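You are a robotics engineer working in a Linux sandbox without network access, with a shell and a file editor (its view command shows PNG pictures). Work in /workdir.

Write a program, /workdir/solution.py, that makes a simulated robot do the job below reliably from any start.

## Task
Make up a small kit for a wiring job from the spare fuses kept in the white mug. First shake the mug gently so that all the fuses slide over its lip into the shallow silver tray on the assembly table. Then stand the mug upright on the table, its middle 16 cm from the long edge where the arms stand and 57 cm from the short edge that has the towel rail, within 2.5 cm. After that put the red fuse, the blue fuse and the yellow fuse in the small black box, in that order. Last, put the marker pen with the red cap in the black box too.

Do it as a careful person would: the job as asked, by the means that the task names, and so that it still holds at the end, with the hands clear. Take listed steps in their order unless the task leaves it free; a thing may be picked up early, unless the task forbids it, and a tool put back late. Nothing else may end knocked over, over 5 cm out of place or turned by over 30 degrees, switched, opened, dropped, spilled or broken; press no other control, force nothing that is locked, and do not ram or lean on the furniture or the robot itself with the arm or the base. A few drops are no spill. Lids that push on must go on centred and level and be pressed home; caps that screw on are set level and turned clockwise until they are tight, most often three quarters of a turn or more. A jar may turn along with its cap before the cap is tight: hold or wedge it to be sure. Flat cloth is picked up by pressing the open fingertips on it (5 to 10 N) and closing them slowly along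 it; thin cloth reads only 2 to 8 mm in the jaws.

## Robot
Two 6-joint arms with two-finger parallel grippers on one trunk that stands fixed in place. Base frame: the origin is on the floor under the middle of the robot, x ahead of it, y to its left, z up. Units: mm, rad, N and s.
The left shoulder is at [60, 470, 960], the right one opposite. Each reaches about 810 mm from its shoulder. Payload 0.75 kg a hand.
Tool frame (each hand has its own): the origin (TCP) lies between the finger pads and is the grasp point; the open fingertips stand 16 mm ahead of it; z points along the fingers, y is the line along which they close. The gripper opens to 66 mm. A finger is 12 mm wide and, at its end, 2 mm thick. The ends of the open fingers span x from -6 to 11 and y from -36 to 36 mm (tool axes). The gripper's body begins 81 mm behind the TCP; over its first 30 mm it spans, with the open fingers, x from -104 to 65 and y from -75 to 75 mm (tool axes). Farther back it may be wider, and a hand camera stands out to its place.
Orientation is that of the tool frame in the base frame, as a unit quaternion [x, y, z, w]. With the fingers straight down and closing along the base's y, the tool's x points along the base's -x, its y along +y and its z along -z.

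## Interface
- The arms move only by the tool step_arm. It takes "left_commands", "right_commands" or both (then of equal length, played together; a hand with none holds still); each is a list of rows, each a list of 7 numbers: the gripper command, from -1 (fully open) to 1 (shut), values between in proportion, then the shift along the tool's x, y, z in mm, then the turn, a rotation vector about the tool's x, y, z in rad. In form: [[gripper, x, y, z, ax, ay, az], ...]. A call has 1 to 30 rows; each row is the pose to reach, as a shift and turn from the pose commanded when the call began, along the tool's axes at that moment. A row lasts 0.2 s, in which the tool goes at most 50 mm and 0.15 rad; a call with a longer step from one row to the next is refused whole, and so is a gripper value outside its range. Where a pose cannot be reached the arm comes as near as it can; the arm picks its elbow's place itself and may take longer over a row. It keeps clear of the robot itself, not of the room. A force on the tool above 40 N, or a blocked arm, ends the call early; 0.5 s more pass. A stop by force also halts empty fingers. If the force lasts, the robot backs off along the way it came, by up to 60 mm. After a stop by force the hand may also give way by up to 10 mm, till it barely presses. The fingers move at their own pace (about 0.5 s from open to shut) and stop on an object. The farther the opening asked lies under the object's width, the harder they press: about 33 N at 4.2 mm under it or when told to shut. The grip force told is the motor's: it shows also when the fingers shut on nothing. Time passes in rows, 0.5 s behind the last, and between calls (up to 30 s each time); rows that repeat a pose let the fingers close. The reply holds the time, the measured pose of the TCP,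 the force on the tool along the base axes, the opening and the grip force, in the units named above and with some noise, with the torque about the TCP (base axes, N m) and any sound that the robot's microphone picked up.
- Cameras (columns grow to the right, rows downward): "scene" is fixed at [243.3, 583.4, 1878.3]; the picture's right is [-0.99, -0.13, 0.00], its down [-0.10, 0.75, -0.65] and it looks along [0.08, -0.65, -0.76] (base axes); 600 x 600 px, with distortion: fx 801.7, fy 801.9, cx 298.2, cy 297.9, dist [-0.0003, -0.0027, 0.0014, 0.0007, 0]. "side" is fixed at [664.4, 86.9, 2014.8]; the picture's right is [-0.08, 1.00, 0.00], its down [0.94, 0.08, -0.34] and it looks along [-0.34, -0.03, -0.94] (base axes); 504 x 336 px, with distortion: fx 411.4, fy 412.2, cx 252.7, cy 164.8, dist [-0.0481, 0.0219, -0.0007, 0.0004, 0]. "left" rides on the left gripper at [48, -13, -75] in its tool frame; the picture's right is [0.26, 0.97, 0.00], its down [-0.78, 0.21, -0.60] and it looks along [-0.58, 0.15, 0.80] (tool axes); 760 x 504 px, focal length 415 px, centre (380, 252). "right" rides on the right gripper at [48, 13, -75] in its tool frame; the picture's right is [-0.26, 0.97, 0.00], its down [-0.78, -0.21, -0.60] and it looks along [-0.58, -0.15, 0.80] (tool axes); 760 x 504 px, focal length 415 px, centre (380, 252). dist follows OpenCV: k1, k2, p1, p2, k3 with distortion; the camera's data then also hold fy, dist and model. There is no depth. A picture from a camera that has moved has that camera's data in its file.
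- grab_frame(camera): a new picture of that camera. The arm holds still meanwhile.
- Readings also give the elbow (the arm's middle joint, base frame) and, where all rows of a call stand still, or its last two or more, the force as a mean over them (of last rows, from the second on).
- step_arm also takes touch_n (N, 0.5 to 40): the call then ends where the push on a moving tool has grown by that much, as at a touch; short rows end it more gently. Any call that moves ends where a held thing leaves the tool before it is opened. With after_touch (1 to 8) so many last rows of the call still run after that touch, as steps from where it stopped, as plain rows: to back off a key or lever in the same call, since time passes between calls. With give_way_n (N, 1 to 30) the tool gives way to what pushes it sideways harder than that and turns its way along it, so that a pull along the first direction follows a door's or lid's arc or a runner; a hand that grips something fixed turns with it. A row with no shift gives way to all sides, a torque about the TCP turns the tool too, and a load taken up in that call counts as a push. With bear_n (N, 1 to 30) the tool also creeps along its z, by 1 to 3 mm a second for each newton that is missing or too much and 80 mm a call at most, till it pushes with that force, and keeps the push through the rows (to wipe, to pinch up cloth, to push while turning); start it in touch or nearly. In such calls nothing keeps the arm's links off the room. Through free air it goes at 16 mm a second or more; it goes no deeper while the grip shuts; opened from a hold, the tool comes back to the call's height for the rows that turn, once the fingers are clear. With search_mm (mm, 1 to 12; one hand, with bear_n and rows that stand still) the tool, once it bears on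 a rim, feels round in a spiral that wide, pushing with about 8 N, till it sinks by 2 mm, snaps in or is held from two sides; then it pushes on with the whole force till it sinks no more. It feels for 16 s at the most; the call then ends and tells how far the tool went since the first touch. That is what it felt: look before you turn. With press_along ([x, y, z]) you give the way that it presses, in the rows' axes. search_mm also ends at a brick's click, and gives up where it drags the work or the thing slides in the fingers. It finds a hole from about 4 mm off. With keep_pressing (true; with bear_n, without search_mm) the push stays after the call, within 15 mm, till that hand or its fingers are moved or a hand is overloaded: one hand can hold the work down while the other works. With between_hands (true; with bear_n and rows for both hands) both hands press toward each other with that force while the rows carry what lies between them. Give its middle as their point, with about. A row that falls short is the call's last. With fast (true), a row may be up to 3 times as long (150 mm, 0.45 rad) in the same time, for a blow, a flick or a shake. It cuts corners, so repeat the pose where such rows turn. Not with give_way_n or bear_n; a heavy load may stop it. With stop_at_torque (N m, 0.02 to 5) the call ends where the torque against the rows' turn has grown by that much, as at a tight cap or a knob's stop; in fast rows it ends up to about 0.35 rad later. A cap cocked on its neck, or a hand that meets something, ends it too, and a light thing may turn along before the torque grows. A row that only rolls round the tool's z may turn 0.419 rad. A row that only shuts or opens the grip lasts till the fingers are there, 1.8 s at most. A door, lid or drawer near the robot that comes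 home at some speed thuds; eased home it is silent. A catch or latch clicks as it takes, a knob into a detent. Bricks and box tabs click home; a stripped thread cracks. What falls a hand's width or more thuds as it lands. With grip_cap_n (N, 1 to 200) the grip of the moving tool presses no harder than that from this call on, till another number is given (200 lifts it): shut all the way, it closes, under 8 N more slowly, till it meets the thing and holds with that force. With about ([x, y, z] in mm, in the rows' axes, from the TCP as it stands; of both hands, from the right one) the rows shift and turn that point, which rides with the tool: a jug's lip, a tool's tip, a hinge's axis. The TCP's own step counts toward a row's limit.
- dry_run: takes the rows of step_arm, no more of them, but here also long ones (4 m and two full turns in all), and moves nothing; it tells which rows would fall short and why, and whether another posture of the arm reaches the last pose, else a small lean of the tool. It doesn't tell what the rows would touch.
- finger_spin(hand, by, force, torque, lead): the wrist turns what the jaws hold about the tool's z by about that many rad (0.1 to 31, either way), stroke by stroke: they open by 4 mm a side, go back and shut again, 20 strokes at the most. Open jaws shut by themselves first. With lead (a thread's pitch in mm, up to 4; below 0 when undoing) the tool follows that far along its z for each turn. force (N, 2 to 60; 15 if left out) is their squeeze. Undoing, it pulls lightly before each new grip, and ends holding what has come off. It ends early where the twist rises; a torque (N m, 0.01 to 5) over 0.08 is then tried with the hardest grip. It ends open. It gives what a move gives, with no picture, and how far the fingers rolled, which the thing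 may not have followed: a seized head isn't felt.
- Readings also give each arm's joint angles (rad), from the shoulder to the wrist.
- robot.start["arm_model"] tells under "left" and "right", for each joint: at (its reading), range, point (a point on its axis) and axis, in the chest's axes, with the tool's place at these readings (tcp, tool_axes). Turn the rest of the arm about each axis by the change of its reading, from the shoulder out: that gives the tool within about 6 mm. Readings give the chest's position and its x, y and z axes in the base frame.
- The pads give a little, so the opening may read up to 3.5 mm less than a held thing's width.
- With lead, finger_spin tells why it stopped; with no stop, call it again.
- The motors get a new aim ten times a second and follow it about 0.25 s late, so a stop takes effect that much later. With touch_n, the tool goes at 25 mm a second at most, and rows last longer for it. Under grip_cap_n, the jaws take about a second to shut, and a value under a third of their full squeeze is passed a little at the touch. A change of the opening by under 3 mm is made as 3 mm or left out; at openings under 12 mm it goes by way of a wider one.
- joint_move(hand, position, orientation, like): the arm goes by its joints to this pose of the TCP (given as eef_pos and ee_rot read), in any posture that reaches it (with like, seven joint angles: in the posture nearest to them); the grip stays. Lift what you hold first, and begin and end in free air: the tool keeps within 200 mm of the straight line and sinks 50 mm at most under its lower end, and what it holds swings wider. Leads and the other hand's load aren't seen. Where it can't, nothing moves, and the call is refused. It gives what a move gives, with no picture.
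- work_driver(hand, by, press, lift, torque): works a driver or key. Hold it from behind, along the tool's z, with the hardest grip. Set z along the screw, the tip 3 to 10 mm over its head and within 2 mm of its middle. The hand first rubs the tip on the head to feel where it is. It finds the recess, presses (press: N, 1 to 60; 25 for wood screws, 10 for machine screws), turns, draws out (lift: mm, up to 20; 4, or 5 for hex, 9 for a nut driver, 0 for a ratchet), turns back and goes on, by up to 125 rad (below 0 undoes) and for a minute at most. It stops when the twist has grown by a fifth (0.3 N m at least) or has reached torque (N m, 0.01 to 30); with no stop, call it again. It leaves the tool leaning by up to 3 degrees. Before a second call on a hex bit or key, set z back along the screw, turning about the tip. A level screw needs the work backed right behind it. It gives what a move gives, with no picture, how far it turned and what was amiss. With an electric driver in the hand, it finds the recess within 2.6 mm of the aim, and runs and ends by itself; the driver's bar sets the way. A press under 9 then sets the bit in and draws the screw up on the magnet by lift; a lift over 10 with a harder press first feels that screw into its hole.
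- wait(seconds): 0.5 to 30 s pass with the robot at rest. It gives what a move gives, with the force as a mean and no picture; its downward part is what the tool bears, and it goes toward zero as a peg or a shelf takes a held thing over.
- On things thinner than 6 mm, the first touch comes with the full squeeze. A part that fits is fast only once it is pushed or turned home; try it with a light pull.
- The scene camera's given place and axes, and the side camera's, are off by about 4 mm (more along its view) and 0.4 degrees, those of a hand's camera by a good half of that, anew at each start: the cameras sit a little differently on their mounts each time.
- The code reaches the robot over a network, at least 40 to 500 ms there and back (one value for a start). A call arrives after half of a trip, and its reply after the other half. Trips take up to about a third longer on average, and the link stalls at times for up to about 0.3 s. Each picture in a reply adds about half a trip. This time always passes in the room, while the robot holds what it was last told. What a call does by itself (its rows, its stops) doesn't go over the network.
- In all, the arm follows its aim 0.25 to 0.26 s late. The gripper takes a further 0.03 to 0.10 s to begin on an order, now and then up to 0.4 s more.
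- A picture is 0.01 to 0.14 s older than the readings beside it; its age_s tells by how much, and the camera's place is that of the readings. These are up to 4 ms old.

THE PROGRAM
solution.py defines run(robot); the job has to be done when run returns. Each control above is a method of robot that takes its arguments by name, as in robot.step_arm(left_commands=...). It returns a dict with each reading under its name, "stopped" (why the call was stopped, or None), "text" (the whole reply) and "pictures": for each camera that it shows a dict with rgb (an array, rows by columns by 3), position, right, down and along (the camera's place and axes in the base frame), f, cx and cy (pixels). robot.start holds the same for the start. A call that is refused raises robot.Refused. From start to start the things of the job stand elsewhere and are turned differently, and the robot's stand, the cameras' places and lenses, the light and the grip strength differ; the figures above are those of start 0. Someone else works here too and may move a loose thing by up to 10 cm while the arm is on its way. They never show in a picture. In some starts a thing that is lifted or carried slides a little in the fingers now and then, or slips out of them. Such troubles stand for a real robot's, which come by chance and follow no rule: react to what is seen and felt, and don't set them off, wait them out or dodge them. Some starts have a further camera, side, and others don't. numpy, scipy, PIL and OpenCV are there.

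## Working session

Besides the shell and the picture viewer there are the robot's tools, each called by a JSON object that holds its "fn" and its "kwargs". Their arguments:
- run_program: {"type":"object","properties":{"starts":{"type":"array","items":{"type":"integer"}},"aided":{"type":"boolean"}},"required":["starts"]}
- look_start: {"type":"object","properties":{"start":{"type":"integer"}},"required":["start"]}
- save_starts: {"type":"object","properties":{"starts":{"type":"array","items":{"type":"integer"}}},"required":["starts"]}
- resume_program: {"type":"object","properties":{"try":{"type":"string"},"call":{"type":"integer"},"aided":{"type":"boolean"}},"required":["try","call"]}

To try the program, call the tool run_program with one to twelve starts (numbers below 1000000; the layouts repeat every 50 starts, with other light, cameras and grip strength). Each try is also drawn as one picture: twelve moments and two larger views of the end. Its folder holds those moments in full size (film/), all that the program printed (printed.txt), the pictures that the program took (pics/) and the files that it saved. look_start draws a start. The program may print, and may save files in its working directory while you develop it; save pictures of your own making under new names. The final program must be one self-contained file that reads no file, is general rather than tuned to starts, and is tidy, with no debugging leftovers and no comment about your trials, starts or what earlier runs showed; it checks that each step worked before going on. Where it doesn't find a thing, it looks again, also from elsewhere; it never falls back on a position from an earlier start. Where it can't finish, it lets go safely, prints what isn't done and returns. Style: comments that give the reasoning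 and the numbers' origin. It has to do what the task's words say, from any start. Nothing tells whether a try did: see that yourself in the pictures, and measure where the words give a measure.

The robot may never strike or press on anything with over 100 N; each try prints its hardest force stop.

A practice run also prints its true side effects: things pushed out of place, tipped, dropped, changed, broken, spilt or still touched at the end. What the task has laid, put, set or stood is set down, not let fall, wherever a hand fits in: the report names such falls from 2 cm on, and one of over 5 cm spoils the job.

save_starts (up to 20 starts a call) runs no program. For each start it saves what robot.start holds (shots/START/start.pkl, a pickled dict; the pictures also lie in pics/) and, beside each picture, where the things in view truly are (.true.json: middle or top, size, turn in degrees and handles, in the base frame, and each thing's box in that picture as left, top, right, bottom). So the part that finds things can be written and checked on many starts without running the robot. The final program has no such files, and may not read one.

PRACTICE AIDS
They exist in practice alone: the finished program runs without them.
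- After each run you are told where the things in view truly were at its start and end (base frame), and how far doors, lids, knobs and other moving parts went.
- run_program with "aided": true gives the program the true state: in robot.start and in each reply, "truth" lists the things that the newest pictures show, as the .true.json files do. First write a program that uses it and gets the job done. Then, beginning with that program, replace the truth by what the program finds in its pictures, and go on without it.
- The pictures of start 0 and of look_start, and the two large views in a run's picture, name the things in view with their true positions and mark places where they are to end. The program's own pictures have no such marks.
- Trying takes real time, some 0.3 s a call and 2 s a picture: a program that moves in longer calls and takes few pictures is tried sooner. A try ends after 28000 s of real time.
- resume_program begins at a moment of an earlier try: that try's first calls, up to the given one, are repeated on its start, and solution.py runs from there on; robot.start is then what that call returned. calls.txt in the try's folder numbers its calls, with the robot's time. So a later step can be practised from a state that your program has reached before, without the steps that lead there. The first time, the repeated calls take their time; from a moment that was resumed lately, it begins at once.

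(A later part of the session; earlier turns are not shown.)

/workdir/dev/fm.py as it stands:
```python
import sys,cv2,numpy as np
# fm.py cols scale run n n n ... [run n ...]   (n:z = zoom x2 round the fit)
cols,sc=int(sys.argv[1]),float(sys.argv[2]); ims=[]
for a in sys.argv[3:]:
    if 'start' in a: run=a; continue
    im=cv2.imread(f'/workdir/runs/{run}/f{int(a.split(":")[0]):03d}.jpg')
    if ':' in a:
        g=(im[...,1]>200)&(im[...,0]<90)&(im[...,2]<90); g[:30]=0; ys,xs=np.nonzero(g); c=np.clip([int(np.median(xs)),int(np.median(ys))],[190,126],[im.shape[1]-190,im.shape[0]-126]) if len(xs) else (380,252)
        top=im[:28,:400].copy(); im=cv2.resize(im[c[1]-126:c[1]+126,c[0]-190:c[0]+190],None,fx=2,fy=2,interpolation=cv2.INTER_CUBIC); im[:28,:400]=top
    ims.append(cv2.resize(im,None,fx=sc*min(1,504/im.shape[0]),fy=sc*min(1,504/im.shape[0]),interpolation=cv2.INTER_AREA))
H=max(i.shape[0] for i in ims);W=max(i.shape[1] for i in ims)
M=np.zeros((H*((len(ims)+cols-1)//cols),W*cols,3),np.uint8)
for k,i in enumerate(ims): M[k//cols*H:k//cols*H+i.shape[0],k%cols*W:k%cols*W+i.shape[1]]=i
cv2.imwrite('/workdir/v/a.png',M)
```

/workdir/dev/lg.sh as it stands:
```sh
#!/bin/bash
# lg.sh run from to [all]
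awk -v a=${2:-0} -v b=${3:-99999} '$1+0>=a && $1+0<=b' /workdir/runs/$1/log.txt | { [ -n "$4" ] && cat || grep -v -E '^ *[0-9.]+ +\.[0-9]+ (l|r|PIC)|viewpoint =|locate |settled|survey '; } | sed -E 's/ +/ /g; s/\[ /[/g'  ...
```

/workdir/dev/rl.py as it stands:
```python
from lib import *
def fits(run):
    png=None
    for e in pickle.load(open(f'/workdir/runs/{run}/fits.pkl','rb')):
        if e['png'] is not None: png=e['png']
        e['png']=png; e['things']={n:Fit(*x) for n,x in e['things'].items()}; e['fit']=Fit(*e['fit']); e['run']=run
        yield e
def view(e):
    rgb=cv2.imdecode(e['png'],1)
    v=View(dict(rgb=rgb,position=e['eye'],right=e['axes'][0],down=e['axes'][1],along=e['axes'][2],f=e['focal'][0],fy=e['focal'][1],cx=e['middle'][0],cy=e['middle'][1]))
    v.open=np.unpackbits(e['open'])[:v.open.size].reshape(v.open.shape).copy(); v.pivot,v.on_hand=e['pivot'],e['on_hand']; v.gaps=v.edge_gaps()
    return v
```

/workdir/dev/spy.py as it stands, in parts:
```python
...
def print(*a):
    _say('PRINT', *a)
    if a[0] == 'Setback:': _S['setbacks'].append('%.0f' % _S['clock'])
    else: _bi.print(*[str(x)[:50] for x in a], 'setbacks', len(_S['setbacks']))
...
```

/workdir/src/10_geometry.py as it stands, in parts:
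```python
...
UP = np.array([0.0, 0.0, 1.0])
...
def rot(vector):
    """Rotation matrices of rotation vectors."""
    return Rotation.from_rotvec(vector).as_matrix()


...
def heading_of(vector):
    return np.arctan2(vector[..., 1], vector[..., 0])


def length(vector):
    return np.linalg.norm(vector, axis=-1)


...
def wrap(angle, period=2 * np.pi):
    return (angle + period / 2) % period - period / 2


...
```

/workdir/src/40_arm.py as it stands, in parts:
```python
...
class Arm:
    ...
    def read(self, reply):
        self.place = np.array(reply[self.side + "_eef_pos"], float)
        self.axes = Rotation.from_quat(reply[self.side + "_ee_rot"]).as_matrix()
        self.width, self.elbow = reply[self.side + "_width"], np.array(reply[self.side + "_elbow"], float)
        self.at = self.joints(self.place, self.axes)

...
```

```bash
cd /workdir; python dev/fm.py 3 0.8 018_start38 78 90 92 93 95 96; t=$(grep "box_up pen" runs/018_start47/log.txt | head -1 | awk '{print $1}'); W=170 dev/lg.sh 018_start47 130 $(python -c "print($t+170)") | grep -v -E "fuses_in|box_up =|steer " | cut -c1-170 | head -150
```

```text
 132.1 #26 search tray [408.2 -33.7 917.1] h 3 tilt [-1.1 -1. ] q 0.89 seen 0.74 ERR [-2.8 4.3 -2.9] yaw 1.8 ttilt 0 0.6s
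 132.1 #27 find_fuse red fuse [405.1 -44. 937.1] h 119 tilt [29.9 44.3] q 0.91 seen 1.00 ERR [-3.3 3.5 -0.7] yaw 38.7 ttilt 90 1.5s
 132.1 #28 find_fuse blue fuse [441.9 -58.3 924.5] h 25 tilt [0.6 0.4] q 0.94 seen 1.00 ERR [-0.6 6.1 -3.4] yaw 1.9 ttilt 0 1.5s
 132.1 #29 find_fuse yellow fuse [401.2 -23.6 941.6] h 200 tilt [19. 71.2] q 0.88 seen 1.00 ERR [-11.1 -13.6 10.3] yaw -41.9 ttilt 0 1.4s
 132.1 TRUE fuses [([404.0, -51.0, 940.0], -100.0, 90), ([440.0, -59.0, 928.0], -157.0, 0), ([412.0, -15.0, 928.0], -118.0, 0)]
 132.1 grasp = Plan(4.9 at [402.7 -50.7 940.5] h -58 p 60 open 48) 
 132.1 grasp = Plan(3.3 at [442.3 -60.4 936.2] h -79 p 70 open 45) 
 132.1 grasp = Plan(4.8 at [404.5 -53.5 941.3] h -58 p 70 open 48) 
 132.1 grasp = Plan(1.7 at [398.7 -16.7 950.3] h 82 p 72 open 24) 
 132.1 grasp = Plan(4.9 at [402.7 -50.7 940.5] h -58 p 60 open 48) 
 132.1 fingertip = Plan(0.9 at [408.9 -40. 956.7] h 81 p 70 open 0) 
 132.1 grasp = Plan(43.2 at [387.8 -37.7 937.6] h -217 p 40 open 48) 
 132.1 grasp = Plan(53.8 at [441.8 -58.1 938.3] h -79 p 50 open 45) 
 132.1 grasp = Plan(4.8 at [404.5 -53.5 941.3] h -58 p 70 open 48) 
 132.1 grasp = Plan(46.0 at [385.4 -23.6 933.7] h -198 p 40 open 48) 
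 132.1 grasp = Plan(4.9 at [402.7 -50.7 940.5] h -58 p 60 open 48) 
 132.1 fingertip = Plan(70.4 at [390.9 -37.6 962. ] h -26 p 30 open 0) 
 132.1 draw_out right red fuse Plan(0.9 at [408.9 -40. 956.7] h 81 p 70 open 0) [8.7 28.7 0. ]
 152.8 #30 refine red fuse [405.4 -48.7 947.5] h 118 tilt [19.4 81.9] q 0.87 seen 0.97 ERR [-0. -1.4 12. ] yaw 37.8 ttilt 90 0.3s
 155.1 #31 refine red fuse [405.3 -49.4 946.8] h 120 tilt [16.9 83.9] q 0.94 seen 1.00 ERR [0.1 -2.2 11.3] yaw 39.9 ttilt 90 0.5s
 168.3 press = 16.1 | off [1. 2.7 16.8]
 168.3 PRINT Setback: the fingertips didn't get down to the red fuse
 168.3 recover 
 175.2 box_up red fuse
 179.9 #32 search box [422. -318.8 916.8] h 103 tilt [-0.1 0.1] q 0.90 seen 0.78 ERR [-1. 0.2 -2.7] yaw 1.6 ttilt 0 0.7s
 179.9 find_fuse red fuse None
 179.9 find_fuse blue fuse None
 179.9 find_fuse yellow fuse None
 179.9 TRUE fuses [([404.0, -48.0, 940.0], -101.0, 90), ([440.0, -59.0, 928.0], -157.0, 0), ([412.0, -15.0, 928.0], -118.0, 0)]
 179.9 fetch_fuse red fuse
 183.3 #33 search tray [407.2 -33.9 918.9] h 3 tilt [-1.2 -0.8] q 0.92 seen 0.66 ERR [-3.8 4.1 -1.1] yaw 2.4 ttilt 0 0.6s
 183.3 #34 find_fuse red fuse [403.5 -42.9 941.1] h 132 tilt [27.8 57.1] q 0.92 seen 1.00 ERR [-3.9 0.6 3.1] yaw -37.4 ttilt 90 2.1s
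 183.3 #35 find_fuse blue fuse [441.4 -58.4 926. ] h 24 tilt [0.1 -0.9] q 0.87 seen 1.00 ERR [-1. 6.1 -2. ] yaw 0.8 ttilt 0 1.8s
 183.3 #36 find_fuse yellow fuse [401.8 -22.6 943.7] h 133 tilt [-26.1 -96.3] q 0.85 seen 1.00 ERR [-3. 20.4 0.6] yaw -36.0 ttilt 90 1.9s
 183.3 TRUE fuses [([404.0, -48.0, 940.0], -101.0, 90), ([440.0, -59.0, 928.0], -157.0, 0), ([412.0, -15.0, 928.0], -118.0, 0)]
 183.3 grasp = Plan(7.5 at [395.1 -48. 950. ] h 64 p 51 open 24) 
 183.3 grasp = Plan(2.9 at [441.8 -60.5 937.6] h -80 p 70 open 45) 
 183.3 grasp = Plan(7.3 at [395.1 -48. 950. ] h 64 p 51 open 24) 
 183.3 grasp = Plan(1.2 at [399.6 -23.1 953.7] h 82 p 69 open 24) 
 183.3 grasp = Plan(3.2 at [401.2 -35. 949.1] h 64 p 62 open 24) 
 183.3 fingertip = Plan(1.5 at [400.3 -42.6 970. ] h 21 p 70 open 0) 
 183.3 grasp = Plan(33.6 at [386. -39.5 941.8] h -209 p 40 open 48) 
 183.3 grasp = Plan(55.9 at [441.3 -58.2 939.7] h -73 p 50 open 37) 
 183.3 grasp = Plan(7.2 at [402.5 -50.3 944.8] h -50 p 60 open 48) 
 183.3 grasp = Plan(35.2 at [386. -21.3 936.5] h -203 p 40 open 40) 
 183.3 grasp = Plan(3.6 at [401.8 -35.4 949.4] h 56 p 61 open 24) 
 183.3 fingertip = Plan(69.2 at [395.5 -30.9 963.2] h -26 p 30 open 0) 
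 183.3 take right red fuse Plan(7.5 at [395.1 -48. 950. ] h 64 p 51 open 24)
 201.9 #37 refine red fuse [401.4 -51.6 950.7] h 136 tilt [19. 64.9] q 0.66 seen 1.00 ERR [-5.1 -8.4 13.3] yaw -32.9 ttilt 90 0.5s
 204.6 #38 refine red fuse [400.7 -52.8 951.6] h 133 tilt [16.2 66.5] q 0.74 seen 0.97 ERR [-5.6 -9.4 14.7] yaw -36.2 ttilt 90 0.6s
 213.7 press = 1.8 | off [0.2 1.2 3.1]
 221.0 box_up red fuse
 221.0 put right box
 221.0 drop = Plan(8.4 at [421.9 -318.8 950.9] h 53 p 90 open 15) 
 226.1 #39 refine box [425.6 -321.4 912.1] h 103 tilt [-0.3 1.2] q 0.93 seen 0.35 ERR [2.6 -2.4 -7.4] yaw 1.8 ttilt 0 0.4s
 228.9 #40 refine box [425.1 -321.2 912.8] h 103 tilt [-0.3 1.4] q 0.91 seen 0.29 ERR [2.1 -2.2 -6.7] yaw 2.1 ttilt 0 0.5s
 242.7 press = 23.5 | off [2.5 1.3 24.4]
 242.7 PRINT Setback: the red fuse didn't get down into the box
 242.7 recover 
 250.0 box_up red fuse
 250.0 put right box
 252.3 #41 search box [425.6 -320.5 917.6] h 102 tilt [0.9 0.7] q 0.92 seen 0.44 ERR [1.6 -1.5 -1.9] yaw 1.4 ttilt 0 0.6s
 252.3 drop = Plan(8.3 at [423.5 -311.6 951.7] h 7 p 90 open 15) 
 256.5 #42 refine box [431.9 -320.3 913.1] h 103 tilt [-0.3 -0.5] q 0.95 seen 0.36 ERR [7.9 -1.3 -6.4] yaw 2.3 ttilt 0 0.5s
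 259.4 #43 refine box [438.5 -320. 912.6] h 104 tilt [-0.4 -0.7] q 0.94 seen 0.33 ERR [14.5 -1. -6.9] yaw 2.5 ttilt 0 0.4s
 279.5 press = 5.7 | off [2.8 2.1 6.8]
 286.5 box_up red fuse
 289.9 MOVED box [424.0, -319.0, 947.0] -79.0 -> [430.0, -318.0, 947.0] -79.0 0
 289.9 #44 search box [427.4 -317.1 916.5] h 103 tilt [-0.1 -0.7] q 0.90 seen 0.79 ERR [-2.6 0.9 -3. ] yaw 2.1 ttilt 0 0.7s
 289.9 #45 find_fuse red fuse [439.5 -306.8 944.8] h 217 tilt [89.4 13.2] q 0.93 seen 1.00 ERR [1.3 1.7 -0.5] yaw 30.5 ttilt 90 1.8s
 289.9 find_fuse blue fuse None
 289.9 find_fuse yellow fuse None
 289.9 TRUE fuses [([441.0, -308.0, 940.0], -174.0, 90), ([440.0, -59.0, 928.0], -157.0, 0), ([412.0, -15.0, 928.0], -118.0, 0)]
 289.9 box_up blue fuse
 294.4 #46 search box [429.8 -316.9 916.4] h 103 tilt [-0.1 0.2] q 0.90 seen 0.78 ERR [-0.2 1.1 -3.1] yaw 1.9 ttilt 0 0.6s
 294.4 #47 find_fuse red fuse [440.1 -307. 945.7] h 168 tilt [87.1 11.5] q 0.95 seen 1.00 ERR [-2.9 0.5 0.1] yaw -18.1 ttilt 90 1.6s
 294.4 find_fuse blue fuse None
 294.4 find_fuse yellow fuse None
 294.4 TRUE fuses [([441.0, -308.0, 940.0], -174.0, 90), ([440.0, -59.0, 928.0], -157.0, 0), ([412.0, -15.0, 928.0], -118.0, 0)]
 294.4 fetch_fuse blue fuse
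 299.3 #48 search tray [410.5 -37.6 921.1] h 4 tilt [-0.4 0.4] q 0.88 seen 0.69 ERR [-0.5 0.4 1.1] yaw 3.0 ttilt 0 0.5s
 299.3 find_fuse red fuse None
 299.3 #49 find_fuse blue fuse [443.4 -60.9 929.7] h 27 tilt [0.4 5.4] q 0.92 seen 1.00 ERR [0.7 3.4 2. ] yaw 3.5 ttilt 0 1.8s
 299.3 #50 find_fuse yellow fuse [416.5 -15.4 929.6] h 65 tilt [0.3 3.5] q 0.94 seen 1.00 ERR [-0.9 2.2 2. ] yaw 2.5 ttilt 0 1.5s
 299.3 TRUE fuses [([441.0, -308.0, 940.0], -174.0, 90), ([440.0, -59.0, 928.0], -157.0, 0), ([412.0, -15.0, 928.0], -118.0, 0)]
 299.3 grasp = Plan(3.1 at [443.9 -63. 940. ] h -77 p 70 open 45) 
 299.3 grasp = Plan(48.6 at [443.4 -60.7 942.1] h -77 p 50 open 45) 
 299.3 take right blue fuse Plan(3.1 at [443.9 -63. 940. ] h -77 p 70 open 45)
 312.0 #51 refine blue fuse [442.4 -64.2 926.3] h 26 tilt [0.2 5.4] q 0.98 seen 1.00 ERR [-0.3 0.1 -1.4] yaw 3.2 ttilt 0 0.4s
 315.2 #52 refine blue fuse [441.9 -64.1 926.6] h 26 tilt [0.3 5.3] q 0.99 seen 1.00 ERR [-0.7 0.3 -1.1] yaw 2.9 ttilt 0 0.5s
 326.5 press = 5.5 | off [1.9 1.6 6.4]
 333.5 box_up blue fuse
 333.5 put right box
 333.5 drop = Plan(2.2 at [424.2 -305.2 943.7] h -8 p 90 open 36) 
 338.3 #53 refine box [438.9 -320.4 912.5] h 102 tilt [-0.4 0.7] q 0.92 seen 0.48 ERR [8.9 -2.4 -7. ] yaw 0.9 ttilt 0 0.4s
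 341.1 #54 refine box [439.1 -321.2 910.1] h 102 tilt [-0.1 0.2] q 0.94 seen 0.46 ERR [9.1 -3.2 -9.4] yaw 1.0 ttilt 0 0.3s
 351.5 press = 37.4 | off [0.7 2. 39.1]
 351.5 PRINT Setback: the blue fuse didn't get down into the box
 351.5 recover 
 358.5 box_up blue fuse
 358.5 put right box
 360.1 #55 search box [428.9 -324.7 917.7] h 101 tilt [2.7 -1.3] q 0.88 seen 0.54 ERR [-2.1 -7.7 -1.8] yaw 0.2 ttilt 0 0.5s
 360.1 drop = Plan(1.6 at [427.6 -337.1 944.9] h 81 p 90 open 36) 
 365.3 #56 refine box [431.3 -318.5 916.8] h 103 tilt [0.3 0.5] q 0.95 seen 0.42 ERR [0.3 -1.5 -2.7] yaw 2.4 ttilt 0 0.3s
 367.7 #57 refine box [431.4 -318.4 917.4] h 104 tilt [0. 0.6] q 0.94 seen 0.44 ERR [0.4 -1.4 -2.1] yaw 2.6 ttilt 0 0.5s
 381.1 press = 0.9 | off [-0. 0. 0.9]
 388.7 box_up blue fuse
 393.2 #58 search box [428.2 -316.3 916.9] h 103 tilt [-0.6 -0.3] q 0.93 seen 0.75 ERR [-2.8 0.7 -2.6] yaw 2.0 ttilt 0 0.5s
 393.2 #59 find_fuse red fuse [441.3 -303.7 944.2] h 347 tilt [-70.9 -10.9] q 0.91 seen 1.00 ERR [0.2 4.3 -1.1] yaw -16.2 ttilt 90 1.7s
 393.2 #60 find_fuse blue fuse [428.3 -322.8 933.3] h 175 tilt [-1.1 -1.6] q 0.95 seen 1.00 ERR [-2.2 1.3 5.4] yaw 1.7 ttilt 0 1.8s
 393.2 find_fuse yellow fuse None
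 393.2 TRUE fuses [([443.0, -306.0, 940.0], -177.0, 90), ([430.0, -330.0, 928.0], -7.0, 0), ([413.0, -14.0, 928.0], -118.0, 0)]
 393.2 box_up yellow fuse
 398.9 #61 search box [428.5 -315.5 916.6] h 103 tilt [-0.8 -0.3] q 0.92 seen 0.76 ERR [-2.5 1.5 -2.9] yaw 1.8 ttilt 0 0.6s
 398.9 #62 find_fuse red fuse [440.8 -303.6 948.2] h 307 tilt [-89.3 -5.5] q 0.94 seen 1.00 ERR [2.8 2.7 4.9] yaw 34.3 ttilt 90 1.4s
 398.9 #63 find_fuse blue fuse [428.8 -321.4 931.2] h 176 tilt [2. -0.7] q 0.94 seen 1.00 ERR [-1.6 2.6 3. ] yaw 3.3 ttilt 0 1.3s
 398.9 find_fuse yellow fuse None
 398.9 TRUE fuses [([443.0, -306.0, 940.0], -177.0, 90), ([430.0, -330.0, 928.0], -7.0, 0), ([413.0, -14.0, 928.0], -118.0, 0)]
 398.9 fetch_fuse yellow fuse
 404.9 #64 search tray [415. -48.9 916.6] h 4 tilt [4.6 1.3] q 0.88 seen 0.73 ERR [3. -11.9 -3.4] yaw 2.9 ttilt 0 0.4s
 404.9 find_fuse red fuse None
 404.9 find_fuse blue fuse None
 404.9 #65 find_fuse yellow fuse [420.1 -28.4 925. ] h 66 tilt [-2.6 3.9] q 0.93 seen 1.00 ERR [1.6 -11.9 -2.7] yaw 3.5 ttilt 0 1.1s
 404.9 TRUE fuses [([443.0, -306.0, 940.0], -177.0, 90), ([430.0, -330.0, 928.0], -7.0, 0), ([413.0, -14.0, 928.0], -118.0, 0)]
 404.9 grasp = Plan(1.1 at [414.2 -26.9 937.7] h 65 p 70 open 48) 
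 404.9 grasp = Plan(61.9 at [416.5 -27.3 935.3] h -17 p 30 open 37) 
 404.9 take right yellow fuse Plan(1.1 at [414.2 -26.9 937.7] h 65 p 70 open 48)
 411.8 #66 refine yellow fuse [421.9 -23.1 923.5] h 66 tilt [-1.3 3.5] q 0.96 seen 1.00 ERR [3.4 -6.7 -4.2] yaw 4.4 ttilt 0 0.4s
 414.7 #67 refine yellow fuse [420.7 -20.2 926.5] h 66 tilt [-1. 3.] q 0.95 seen 1.00 ERR [2.2 -3.7 -1.3] yaw 3.8 ttilt 0 0.5s
 425.0 press = 7.9 | off [0. 2.6 8.3]
 432.0 box_up yellow fuse
 432.0 put right box
 432.0 drop = Plan(2.5 at [410.9 -278.1 947.1] h -247 p 75 open 39) 
 438.9 #68 refine box [433. -313.2 916.1] h 103 tilt [-1. -0.5] q 0.93 seen 0.26 ERR [2. 3.8 -3.4] yaw 2.0 ttilt 0 0.4s
 441.7 #69 refine box [433.9 -313.9 916.4] h 103 tilt [-0.8 -0.1] q 0.94 seen 0.25 ERR [2.9 3.1 -3.1] yaw 2.2 ttilt 0 0.4s
 456.2 press = 2.2 | off [-0.3 0.2 3.2]
 463.2 box_up yellow fuse
 467.6 #70 search box [429.4 -316.7 916.3] h 104 tilt [0.3 0. ] q 0.91 seen 0.75 ERR [-0.6 -0.7 -3.2] yaw 2.6 ttilt 0 0.5s
 467.6 #71 find_fuse red fuse [441.2 -304.8 946.1] h 21 tilt [-81.2 -12.6] q 0.95 seen 1.00 ERR [-2.2 0.8 0.2] yaw 18.3 ttilt 90 1.7s
 467.6 #72 find_fuse blue fuse [429.5 -322.9 931.7] h 176 tilt [0.4 -1.5] q 0.95 seen 1.00 ERR [-0.9 0.1 3.6] yaw 3.3 ttilt 0 1.6s
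 467.6 #73 find_fuse yellow fuse [418.1 -275. 930.5] h 114 tilt [2.3 0.8] q 0.92 seen 1.00 ERR [-2.3 -1.4 2.4] yaw 3.2 ttilt 0 1.6s
 467.6 TRUE fuses [([442.0, -305.0, 940.0], -177.0, 90), ([430.0, -329.0, 928.0], -7.0, 0), ([415.0, -276.0, 928.0], -69.0, 0)]
 467.6 box_up pen
 467.6 #74 search box [431. -318.3 916.9] h 104 tilt [1. 0.6] q 0.91 seen 0.75 ERR [1. -2.3 -2.6] yaw 2.5 ttilt 0 0.5s
 467.6 #75 find_fuse red fuse [443. -306.6 946.1] h 169 tilt [96. 11.3] q 0.94 seen 1.00 ERR [-0.9 -1.1 0.5] yaw -13.9 ttilt 90 1.6s
 467.6 #76 find_fuse blue fuse [431. -325. 933.4] h 175 tilt [-1.2 -1.3] q 0.95 seen 1.00 ERR [0.5 -2. 5.5] yaw 2.2 ttilt 0 1.7s
 467.6 #77 find_fuse yellow fuse [419.3 -277.8 934. ] h 112 tilt [2.2 0.2] q 0.91 seen 1.00 ERR [-1.3 -4.1 5.9] yaw 1.5 ttilt 0 1.4s
 467.6 TRUE fuses [([442.0, -305.0, 940.0], -177.0, 90), ([430.0, -329.0, 928.0], -7.0, 0), ([415.0, -276.0, 928.0], -69.0, 0)]
 481.1 #78 search pen [309.5 -179.4 929.4] h 288 tilt [1.6 -2.5] q 0.92 seen 1.00 ERR [1.5 -2.4 0.4] yaw 3.9 ttilt 0 0.6s
 481.1 grasp = Plan(0.0 at [308.5 -176.3 937.4] h -252 p 90 open 34) 
```

View /workdir/v/a.png

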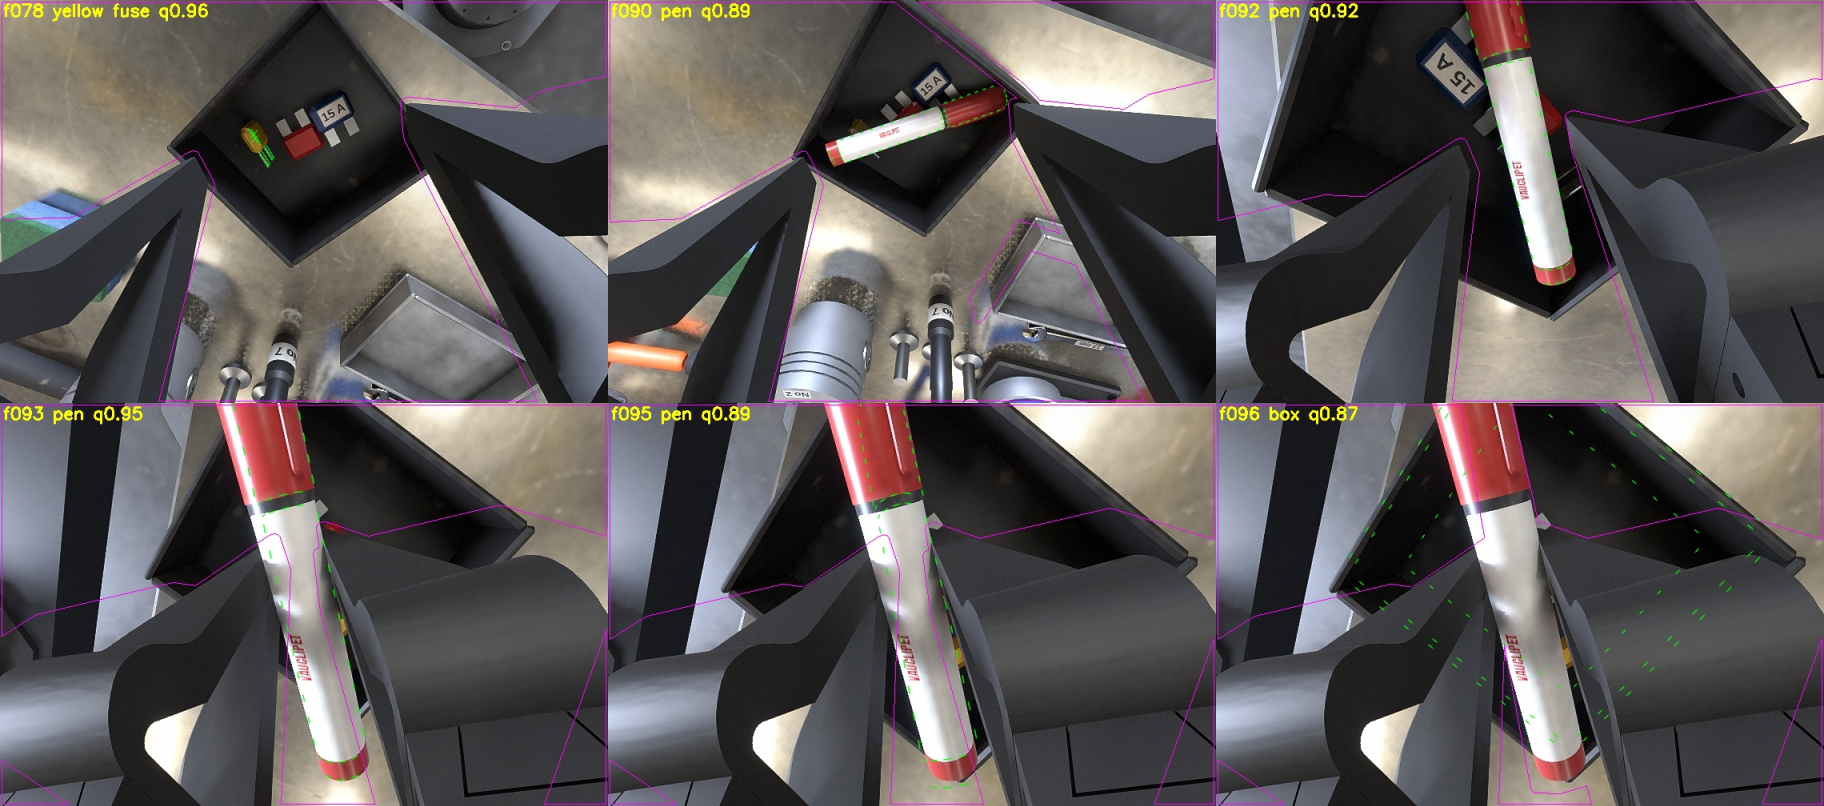

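```bash
cd /workdir; W=170 dev/lg.sh 018_start34 120 330 | grep -v -E "fuses_in|box_up =|steer |fuse None|search box|grasp = Plan\([0-9]{2,}" | cut -c1-170 | head -75; grep -n "draw_out" runs/018_start34/log.txt | head -3
```

```text
 123.6 press = 5.6 | off [-0.5 -1.3 5.9]
 140.4 #19 search tray [560.1 38.5 919.8] h 107 tilt [-1.3 -6.9] q 0.87 seen 0.73 ERR [-6.9 16.5 -0.2] yaw 3.4 ttilt 0 0.3s
 140.4 #20 find_fuse red fuse [577.3 -18.1 939.6] h 5 tilt [-20.8 15.4] q 0.91 seen 1.00 ERR [-0.5 16.5 -0.4] yaw -16.6 ttilt 90 1.2s
 140.4 #21 find_fuse blue fuse [590.3 71.2 929. ] h 109 tilt [-1.8 10.3] q 0.95 seen 1.00 ERR [-7.3 18.3 2. ] yaw 6.1 ttilt 0 1.2s
 140.4 #22 find_fuse yellow fuse [602.6 37.4 951.1] h 115 tilt [28.5 -64.8] q 0.95 seen 1.00 ERR [-9.2 18.6 5.4] yaw 4.7 ttilt 67 1.1s
 140.4 TRUE fuses [([577.0, -29.0, 938.0], 112.0, 90), ([592.0, 51.0, 928.0], -77.0, 0), ([610.0, 18.0, 940.0], -70.0, 67)]
 140.4 pour = True 
 140.4 stand_mug 
 140.4 mug_shift 
 149.4 #23 search mug [593.3 196.1 920. ] h 208 tilt [0. 0.] q 0.76 seen 0.90 ERR [5.4 3.5 0.5] yaw 0.9 ttilt 0 0.9s
 149.4 #24 search tray [571.1 27.7 920. ] h 103 tilt [0. 0.] q 0.82 seen 0.83 ERR [4.1 5.7 0. ] yaw -1.2 ttilt 0 0.5s
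 149.4 mug_shift = [-0.5 -10.7 0. ] 
 149.4 stand_mug = True 
 149.4 box_up red fuse
 155.0 TRUE fuses [([577.0, -29.0, 938.0], 112.0, 90), ([592.0, 51.0, 928.0], -77.0, 0), ([610.0, 18.0, 940.0], -70.0, 67)]
 155.0 fetch_fuse red fuse
 159.1 #26 search tray [560.4 36. 917.6] h 108 tilt [-0.7 -7.2] q 0.89 seen 0.74 ERR [-6.6 14. -2.4] yaw 3.5 ttilt 0 0.6s
 159.1 #27 find_fuse red fuse [576.5 -20.9 937.8] h 19 tilt [-31.5 82. ] q 0.95 seen 1.00 ERR [-2.6 13.7 -0.3] yaw -2.6 ttilt 90 2.0s
 159.1 #28 find_fuse blue fuse [590.4 68.7 926.3] h 109 tilt [-3.5 8.9] q 0.96 seen 1.00 ERR [-7.2 15.8 -0.7] yaw 6.3 ttilt 0 1.9s
 159.1 #29 find_fuse yellow fuse [601.9 34.7 949.8] h 116 tilt [30.4 -63.3] q 0.86 seen 1.00 ERR [-9.9 15.8 4.1] yaw 6.0 ttilt 67 1.8s
 159.1 TRUE fuses [([577.0, -29.0, 938.0], 112.0, 90), ([592.0, 51.0, 928.0], -77.0, 0), ([610.0, 18.0, 940.0], -70.0, 67)]
 159.1 fingertip = Plan(2.3 at [570.8 -23.7 958.1] h 26 p 45 open 0) 
 159.1 fingertip = Plan(48.6 at [571.8 -7.4 963.6] h -74 p 35 open 0) 
 159.1 draw_out right red fuse Plan(2.3 at [570.8 -23.7 958.1] h 26 p 45 open 0) [-8.2 28.9 0. ]
 175.3 #30 refine red fuse [565.3 -19.4 945.5] h 21 tilt [-31.2 77.2] q 0.94 seen 0.82 ERR [-13.9 15.2 7.4] yaw -0.7 ttilt 90 0.6s
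 179.0 #31 refine red fuse [565.7 -21.4 946.9] h 19 tilt [-33.8 81.3] q 0.93 seen 1.00 ERR [-13.6 13.1 8.5] yaw -3.4 ttilt 90 0.6s
 191.7 press = -0.3 | off [0.3 0. -0.3]
 203.1 box_up red fuse
 207.8 TRUE fuses [([593.0, -24.0, 928.0], -163.0, 0), ([592.0, 51.0, 928.0], -77.0, 0), ([610.0, 18.0, 940.0], -70.0, 67)]
 207.8 fetch_fuse red fuse
 212.0 #33 search tray [561.1 34.2 916.4] h 108 tilt [0.6 -7.3] q 0.87 seen 0.76 ERR [-5.9 12.2 -3.6] yaw 4.3 ttilt 0 0.6s
 212.0 #34 find_fuse red fuse [593.5 -15.8 925. ] h 20 tilt [-1.5 2.5] q 0.96 seen 1.00 ERR [-1.6 13.9 -3.1] yaw 2.9 ttilt 0 1.8s
 212.0 #35 find_fuse blue fuse [589.8 67. 925. ] h 109 tilt [-1.6 7.6] q 0.95 seen 1.00 ERR [-7.8 14.1 -2.2] yaw 5.9 ttilt 0 1.4s
 212.0 #36 find_fuse yellow fuse [603.8 34.5 947.2] h 114 tilt [28.2 -78.2] q 0.93 seen 1.00 ERR [-6.7 15.9 1.2] yaw 3.8 ttilt 67 2.0s
 212.0 TRUE fuses [([593.0, -24.0, 928.0], -163.0, 0), ([592.0, 51.0, 928.0], -77.0, 0), ([610.0, 18.0, 940.0], -70.0, 67)]
 212.0 grasp = Plan(6.0 at [591.6 28.2 953.9] h 27 p 30 open 45) 
 212.0 fingertip = Plan(5.7 at [586. -13.8 945.2] h 25 p 45 open 0) 
 212.0 fingertip = Plan(60.4 at [596.8 -10.4 943.6] h -57 p 35 open 0) 
 212.0 draw_out right red fuse Plan(5.7 at [586. -13.8 945.2] h 25 p 45 open 0) [-16.3 25.2 0. ]
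 229.3 #37 refine red fuse [589.2 -13.1 931.8] h 21 tilt [-10.6 22.8] q 0.89 seen 0.98 ERR [-6. 16.5 3.6] yaw 4.2 ttilt 0 0.4s
 232.6 #38 refine red fuse [591.3 -13.9 934.6] h 22 tilt [-10.7 22.7] q 0.89 seen 1.00 ERR [-4. 15.6 6.4] yaw 5.4 ttilt 0 0.5s
 250.6 press = 8.4 | off [2. 0.1 9.3]
 262.1 box_up red fuse
 266.8 TRUE fuses [([594.0, -28.0, 928.0], -163.0, 0), ([592.0, 51.0, 928.0], -77.0, 0), ([610.0, 19.0, 940.0], -70.0, 67)]
 266.8 fetch_fuse red fuse
 271.0 #40 search tray [561.2 34.7 915.9] h 109 tilt [0.8 -7.2] q 0.86 seen 0.77 ERR [-5.8 12.7 -4.1] yaw 4.6 ttilt 0 0.6s
 271.0 #41 find_fuse red fuse [590.8 -20. 929.9] h 19 tilt [-0.8 5.3] q 0.94 seen 1.00 ERR [-5.2 13.7 2. ] yaw 2.4 ttilt 0 1.8s
 271.0 #42 find_fuse blue fuse [586.1 65.8 927.5] h 111 tilt [-12.7 15.9] q 0.89 seen 1.00 ERR [-11.2 12.9 1.5] yaw 7.9 ttilt 0 1.8s
 271.0 #43 find_fuse yellow fuse [603.9 35.2 947.2] h 115 tilt [30.9 -83.6] q 0.90 seen 1.00 ERR [-6. 15.7 1.2] yaw 4.7 ttilt 67 1.6s
 271.0 TRUE fuses [([594.0, -28.0, 928.0], -163.0, 0), ([592.0, 51.0, 928.0], -77.0, 0), ([610.0, 19.0, 940.0], -70.0, 67)]
 271.0 grasp = Plan(6.0 at [591.7 28.8 953.8] h 27 p 30 open 45) 
 271.0 fingertip = Plan(3.8 at [576.6 -23.7 950.2] h 10 p 40 open 0) 
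 271.0 fingertip = Plan(52.2 at [579.9 -8.9 949.6] h -73 p 35 open 0) 
 271.0 draw_out right red fuse Plan(3.8 at [576.6 -23.7 950.2] h 10 p 40 open 0) [-14.3 26.4 0. ]
 287.3 #44 refine red fuse [567.7 -17.6 938.2] h 16 tilt [-8.4 14.3] q 0.93 seen 0.95 ERR [-28. 16.1 9.8] yaw -0.6 ttilt 0 0.5s
 290.0 #45 refine red fuse [570.7 -15.5 937.2] h 12 tilt [-8.5 14. ] q 0.88 seen 1.00 ERR [-24.6 18.4 8.7] yaw -5.2 ttilt 0 0.5s
 311.0 press = 4.4 | off [2.4 3.8 5.4]
 322.8 box_up red fuse
 328.1 TRUE fuses [([590.0, -25.0, 928.0], -165.0, 0), ([591.0, 54.0, 928.0], -78.0, 0), ([608.0, 21.0, 940.0], -72.0, 67)]
 328.1 fetch_fuse red fuse
173: 159.1    draw_out right red fuse Plan(2.3 at [570.8 -23.7 958.1] h 26 p 45 open 0) [-8.2 28.9  0. ]
231: 212.0    draw_out right red fuse Plan(5.7 at [586.  -13.8 945.2] h 25 p 45 open 0) [-16.3  25.2   0. ]
292: 271.0    draw_out right red fuse Plan(3.8 at [576.6 -23.7 950.2] h 10 p 40 open 0) [-14.3  26.4   0. ]
```

```bash
cd /workdir; python dev/fm.py 3 0.8 018_start34 34 37 38 41 44 45; W=170 dev/lg.sh 018_start34 229 262 all | cut -c1-150 | head -30
```

```text
 229.3 .92 r 4 [550.5 -29. 1007.5] F [-15. -15. -2.] w 43.8 0.0 J [58 115 62] 
 229.3 .93 PIC right
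 229.3 #37 refine red fuse [589.2 -13.1 931.8] h 21 tilt [-10.6 22.8] q 0.89 seen 0.98 ERR [-6. 16.5 3.6] yaw 4.2 ttilt 0 0.4s
 232.6 .94 r 6 [571. -16.2 982.6] F [-16. -18. -2.] w 43.8 0.2 J [70 103 61] 
 232.6 .95 PIC right
 232.6 #38 refine red fuse [591.3 -13.9 934.6] h 22 tilt [-10.7 22.7] q 0.89 seen 1.00 ERR [-4. 15.6 6.4] yaw 5.4 ttilt 0 0.5s
 232.6 steer = [583.7 -12.3 954.8] [] 
 236.0 .96 r 4 [571.6 -16.1 982.4] F [-8. -7. 1.] w 0.0 20.9 J [70 102 61] 
 237.9 .97 r 5 [583.3 -12.6 975.8] F [-19. -18. -4.] w 0.0 21.6 J [75 96 61] 
 239.7 .98 r 4 [583.7 -13.4 972.2] F [3. 4. 6.] w 0.0 21.7 J [75 97 61] 
 241.2 .99 r 3 [584. -12. 963.4] F [1. 0. 6.] w 0.0 21.3 J [76 97 59] 
 242.5 .100 r 2 [584.6 -11.5 960. ] F [3. 4. 7.] w 0.0 21.2 J [77 98 58] 
 244.0 .101 r 3 [586. -12.1 955.8] F [9. 11. 8.] w 0.0 21.3 J [77 100 55] 
 245.7 .102 r 4 [585. -11.9 955.3] F [14. 17. 13.] w 0.0 21.4 J [76 101 54] 
 247.0 .103 r 2 [585.3 -11.9 955.3] F [12. 13. 12.] w 0.0 21.1 J [76 101 53] 
 248.3 .104 r 2 [585.3 -11.7 955.2] F [13. 17. 14.] w 0.0 21.0 J [76 102 52] 
 250.6 .105 r 7 [585.7 -12.2 956.1] F [-13. -14. 1.] w 0.0 21.2 J [76 102 52] 
 250.6 press = 8.4 | off [2. 0.1 9.3]
 252.1 .106 r 3 [586.1 -11.7 955.9] F [-15. -17. 2.] w 0.0 21.2 J [77 100 55] 
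 255.0 .107 r 10 [569.6 14.6 948.4] F [-14. -19. -1.] w 0.0 21.4 J [82 90 63] 
 257.4 .108 r 8 [568.3 15.1 948.6] F [20. 24. -1.] w 0.0 21.4 J [82 92 61] 
 259.5 .109 r 6 [568.2 15.9 964.1] F [0. 0. -9.] w 0.0 20.7 J [81 88 66] 
```

View /workdir/v/a.png

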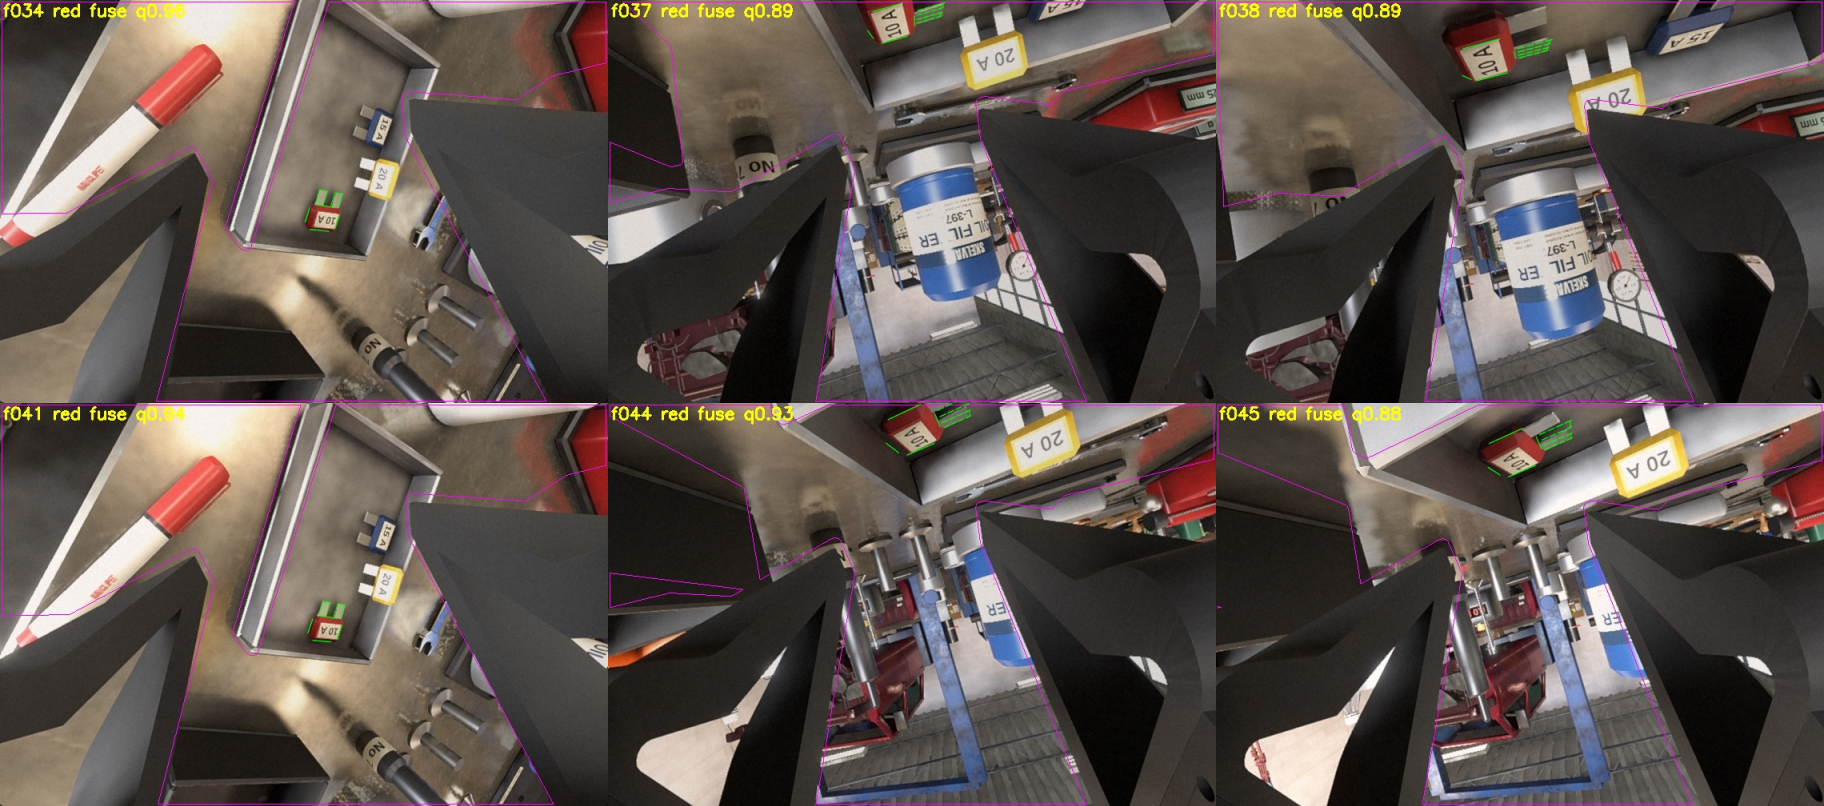

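```bash
cd /workdir; export OMP_NUM_THREADS=1 OPENBLAS_NUM_THREADS=1; cat > dev/t_land.py <<'E'
from rl import *
import re
for d in sorted(sum((glob.glob('/workdir/runs/%s*/fits.pkl'%p) for p in sys.argv[1:]),[])):
    run=d.split('/')[-2]; txt=open(d.replace('fits.pkl','log.txt')).read()
    sw=re.findall(r'swing_mug (\w+) \[\s*(\S+)\s+(\S+)\s+(\S+)\s+(\S+)\s+(2\.3)\s*\]',txt)
    for e in fits(run):
        if e['f']=='find_fuse': break
    T=e['T']; tr=T['tray']; c=np.array(tr['centre'],float); way=float(sw[0][3]) if sw else np.nan
    a=np.radians(tr['yaw']); R=rot(a*UP); W=rot(way*UP) if sw else np.eye(3)
    out=[]
    for o in T['fuses']:
        p=np.array(o['centre'])-c
        out.append('%4.0f,%4.0f w%3.0f z%2.0f t%3d'%(*(p@R)[:2],(p@W)[0],o['centre'][2]-924,o['tilt']))
    print(run[:11].ljust(11),sw[0][0][0] if sw else '?','rel%4.0f'%np.degrees(wrap(way-a,np.pi)),'vsR%4.0f'%np.degrees(wrap(way-heading_of(c-[60,-470,0]))),'d%4.0f'%length((c-[60,-470,0])[:2]),' | '.join(out))
E
cd dev; python t_land.py 017 018
```

```text
017_start0  ? rel nan vsR nan d 592 -155, -39 w-28 z75 t  2 | -180, -44 w-31 z88 t 17
017_start1  ? rel nan vsR nan d 542    8,  15 w-15 z20 t 90 |  -19, -20 w 21 z 4 t  0 |   20,  -9 w  8 z 4 t  0Traceback (most recent call last):
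  File "/workdir/dev/t_land.py", line 6, in <module>
    for e in fits(run):
             ~~~~^^^^^
  File "/workdir/dev/rl.py", line 4, in fits
    for e in pickle.load(open(f'/workdir/runs/{run}/fits.pkl','rb')):
             ~~~~~~~~~~~^^^^^^^^^^^^^^^^^^^^^^^^^^^^^^^^^^^^^^^^^^^^
EOFError: Ran out of input
```

```bash
cd /workdir; for r in 018_start34 018_start19 018_start47 018_start2; do echo $r; grep tray_stays runs/$r/log.txt | sed -E 's/ +/ /g; s/tray_stays True seen [0-9.]+ drop -?[0-9.]+//; s/\.0//g' | cut -c1-190; done
```

```text
018_start34
 69.5 #13  true mug [505, -5, 1032] 83 read [ 506.5 -18.6 1028.1] fuses []
 73.9 #14  true mug [522, -22, 1034] 97 read [ 520.9 -37. 1030. ] fuses []
 79.6 #15  true mug [526, 10, 1032] 105 read [ 524. -3.3 1028.5] fuses [[592, 51, 928]]
 84.2 #16  true mug [535, -11, 1045] 112 read [ 532.9 -24.9 1041.1] fuses [[577, -29, 938], [592, 51, 928], [610, 18, 940]]
 90.2 #17  true mug [541, 26, 1038] 120 read [ 538.5 11.5 1034.6] fuses [[577, -29, 938], [592, 51, 928], [610, 18, 940]]
018_start19
 58 #13  true mug [417, -13, 1039] 84 read [ 409.5 -10.5 1026.9] fuses []
 63.4 #14  true mug [425, -51, 1045] 99 read [ 414.9 -47.7 1030.4] fuses []
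 66.7 #15  true mug [434, -25, 1054] 106 read [ 423.6 -20.8 1038.1] fuses []
 71.5 #16  true mug [443, -63, 1054] 115 read [ 430.9 -56.5 1037.6] fuses [[510, -16, 938]]
 75.4 #17  true mug [450, -38, 1057] 122 read [ 437.4 -30.6 1039.2] fuses [[443, -94, 938], [510, -16, 938]]
018_start47
 58.4 #13  true mug [343, -14, 1031] 86 read [ 347.3 -19. 1033.9] fuses []
 62.8 #14  true mug [325, -21, 1024] 101 read [ 329. -25.3 1026.2] fuses []
 66.5 #15  true mug [364, -20, 1038] 108 read [ 368.1 -25.1 1038.9] fuses []
 70.3 #16  true mug [344, -24, 1033] 117 read [ 347.9 -28.7 1032.6] fuses [[404, -51, 940], [440, -59, 928], [412, -15, 928]]
 75 #17  true mug [380, -26, 1044] 124 read [ 384.2 -30.6 1042.6] fuses [[440, -59, 928], [412, -15, 928]]
018_start2
 65 #13  true mug [317, 10, 1042] 83 read [ 313.7 14.9 1040.5] fuses [[284, -1, 1011], [301, 16, 1008]]
 69.2 #14  true mug [304, 10, 1027] 98 read [ 300.7 15.4 1025.6] fuses [[264, 4, 1002], [306, 20, 983]]
 75.4 #15  true mug [341, 8, 1041] 106 read [ 338.3 13.1 1037.9] fuses [[315, 8, 1008], [357, 5, 994], [339, 18, 996]]
 80.2 #16  true mug [320, 11, 1037] 114 read [ 316.4 16.4 1034.3] fuses [[371, 48, 928], [383, -2, 928], [415, 42, 928]]
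 85.3 #17  true mug [363, 9, 1047] 122 read [ 359.3 13. 1043.2] fuses [[371, 48, 928], [383, -2, 928], [415, 42, 928]]
```

```bash
cd /workdir/dev; export OMP_NUM_THREADS=1 OPENBLAS_NUM_THREADS=1; python t_land.py 018
```

```text
018_start0  r rel  42 vsR -91 d 592  -16,  32 w 10 z 4 t180 |  -14, -17 w-22 z 4 t180 |   40,  23 w 45 z 4 t  0
018_start1  r rel  42 vsR -86 d 543   24,  -7 w-13 z10 t162 |   54,  -2 w-39 z 4 t180 |    5, -21 w 10 z 4 t  0
018_start10 l rel -48 vsR  -4 d 605    8, -30 w 27 z 9 t 16 |   53,  32 w 12 z 4 t180 |   21,  -3 w 16 z 4 t  0
018_start17 l rel  39 vsR  -8 d 675   63,  12 w-56 z14 t 59 |   36,  22 w-42 z16 t 90 |   16,  36 w-35 z16 t 90
018_start19 r rel  65 vsR -78 d 581   15,  22 w-26 z 4 t180 |  -32,  31 w-14 z14 t 90 |   55, -23 w -3 z14 t 90
018_start2  l rel   1 vsR -57 d 588   12, -27 w-12 z 4 t180 |   -0,  23 w  0 z 4 t180 |  -32, -22 w 32 z 4 t  0
018_start20 r rel  46 vsR -91 d 590    9,  36 w 32 z16 t 90 |   23, -16 w  5 z 4 t  0 |  -31,  28 w -1 z 4 t  0
018_start28 l rel -56 vsR   6 d 638   42,  29 w  1 z 9 t162 |   28,   5 w-12 z 8 t163 |   17, -28 w-33 z 4 t180
018_start34 l rel -58 vsR   2 d 706   52,  -3 w-30 z14 t 90 |  -22,  31 w 38 z 4 t  0 |   14,  41 w 27 z16 t 67
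018_start38 l rel -45 vsR   1 d 670   31, -11 w-29 z 4 t180 |   47,  26 w-15 z14 t 90 |    3,  31 w 20 z16 t 90
018_start47 r rel -18 vsR -68 d 557   -7, -13 w -3 z16 t 90 |   29, -22 w 34 z 4 t  0 |    1,  23 w -6 z 4 t  0
018_start8  l rel  57 vsR -10 d 611   18, -29 w-14 z 4 t  0 |  -40,   5 w-17 z12 t180 |  -49,  -8 w-33 z 4 t180
```

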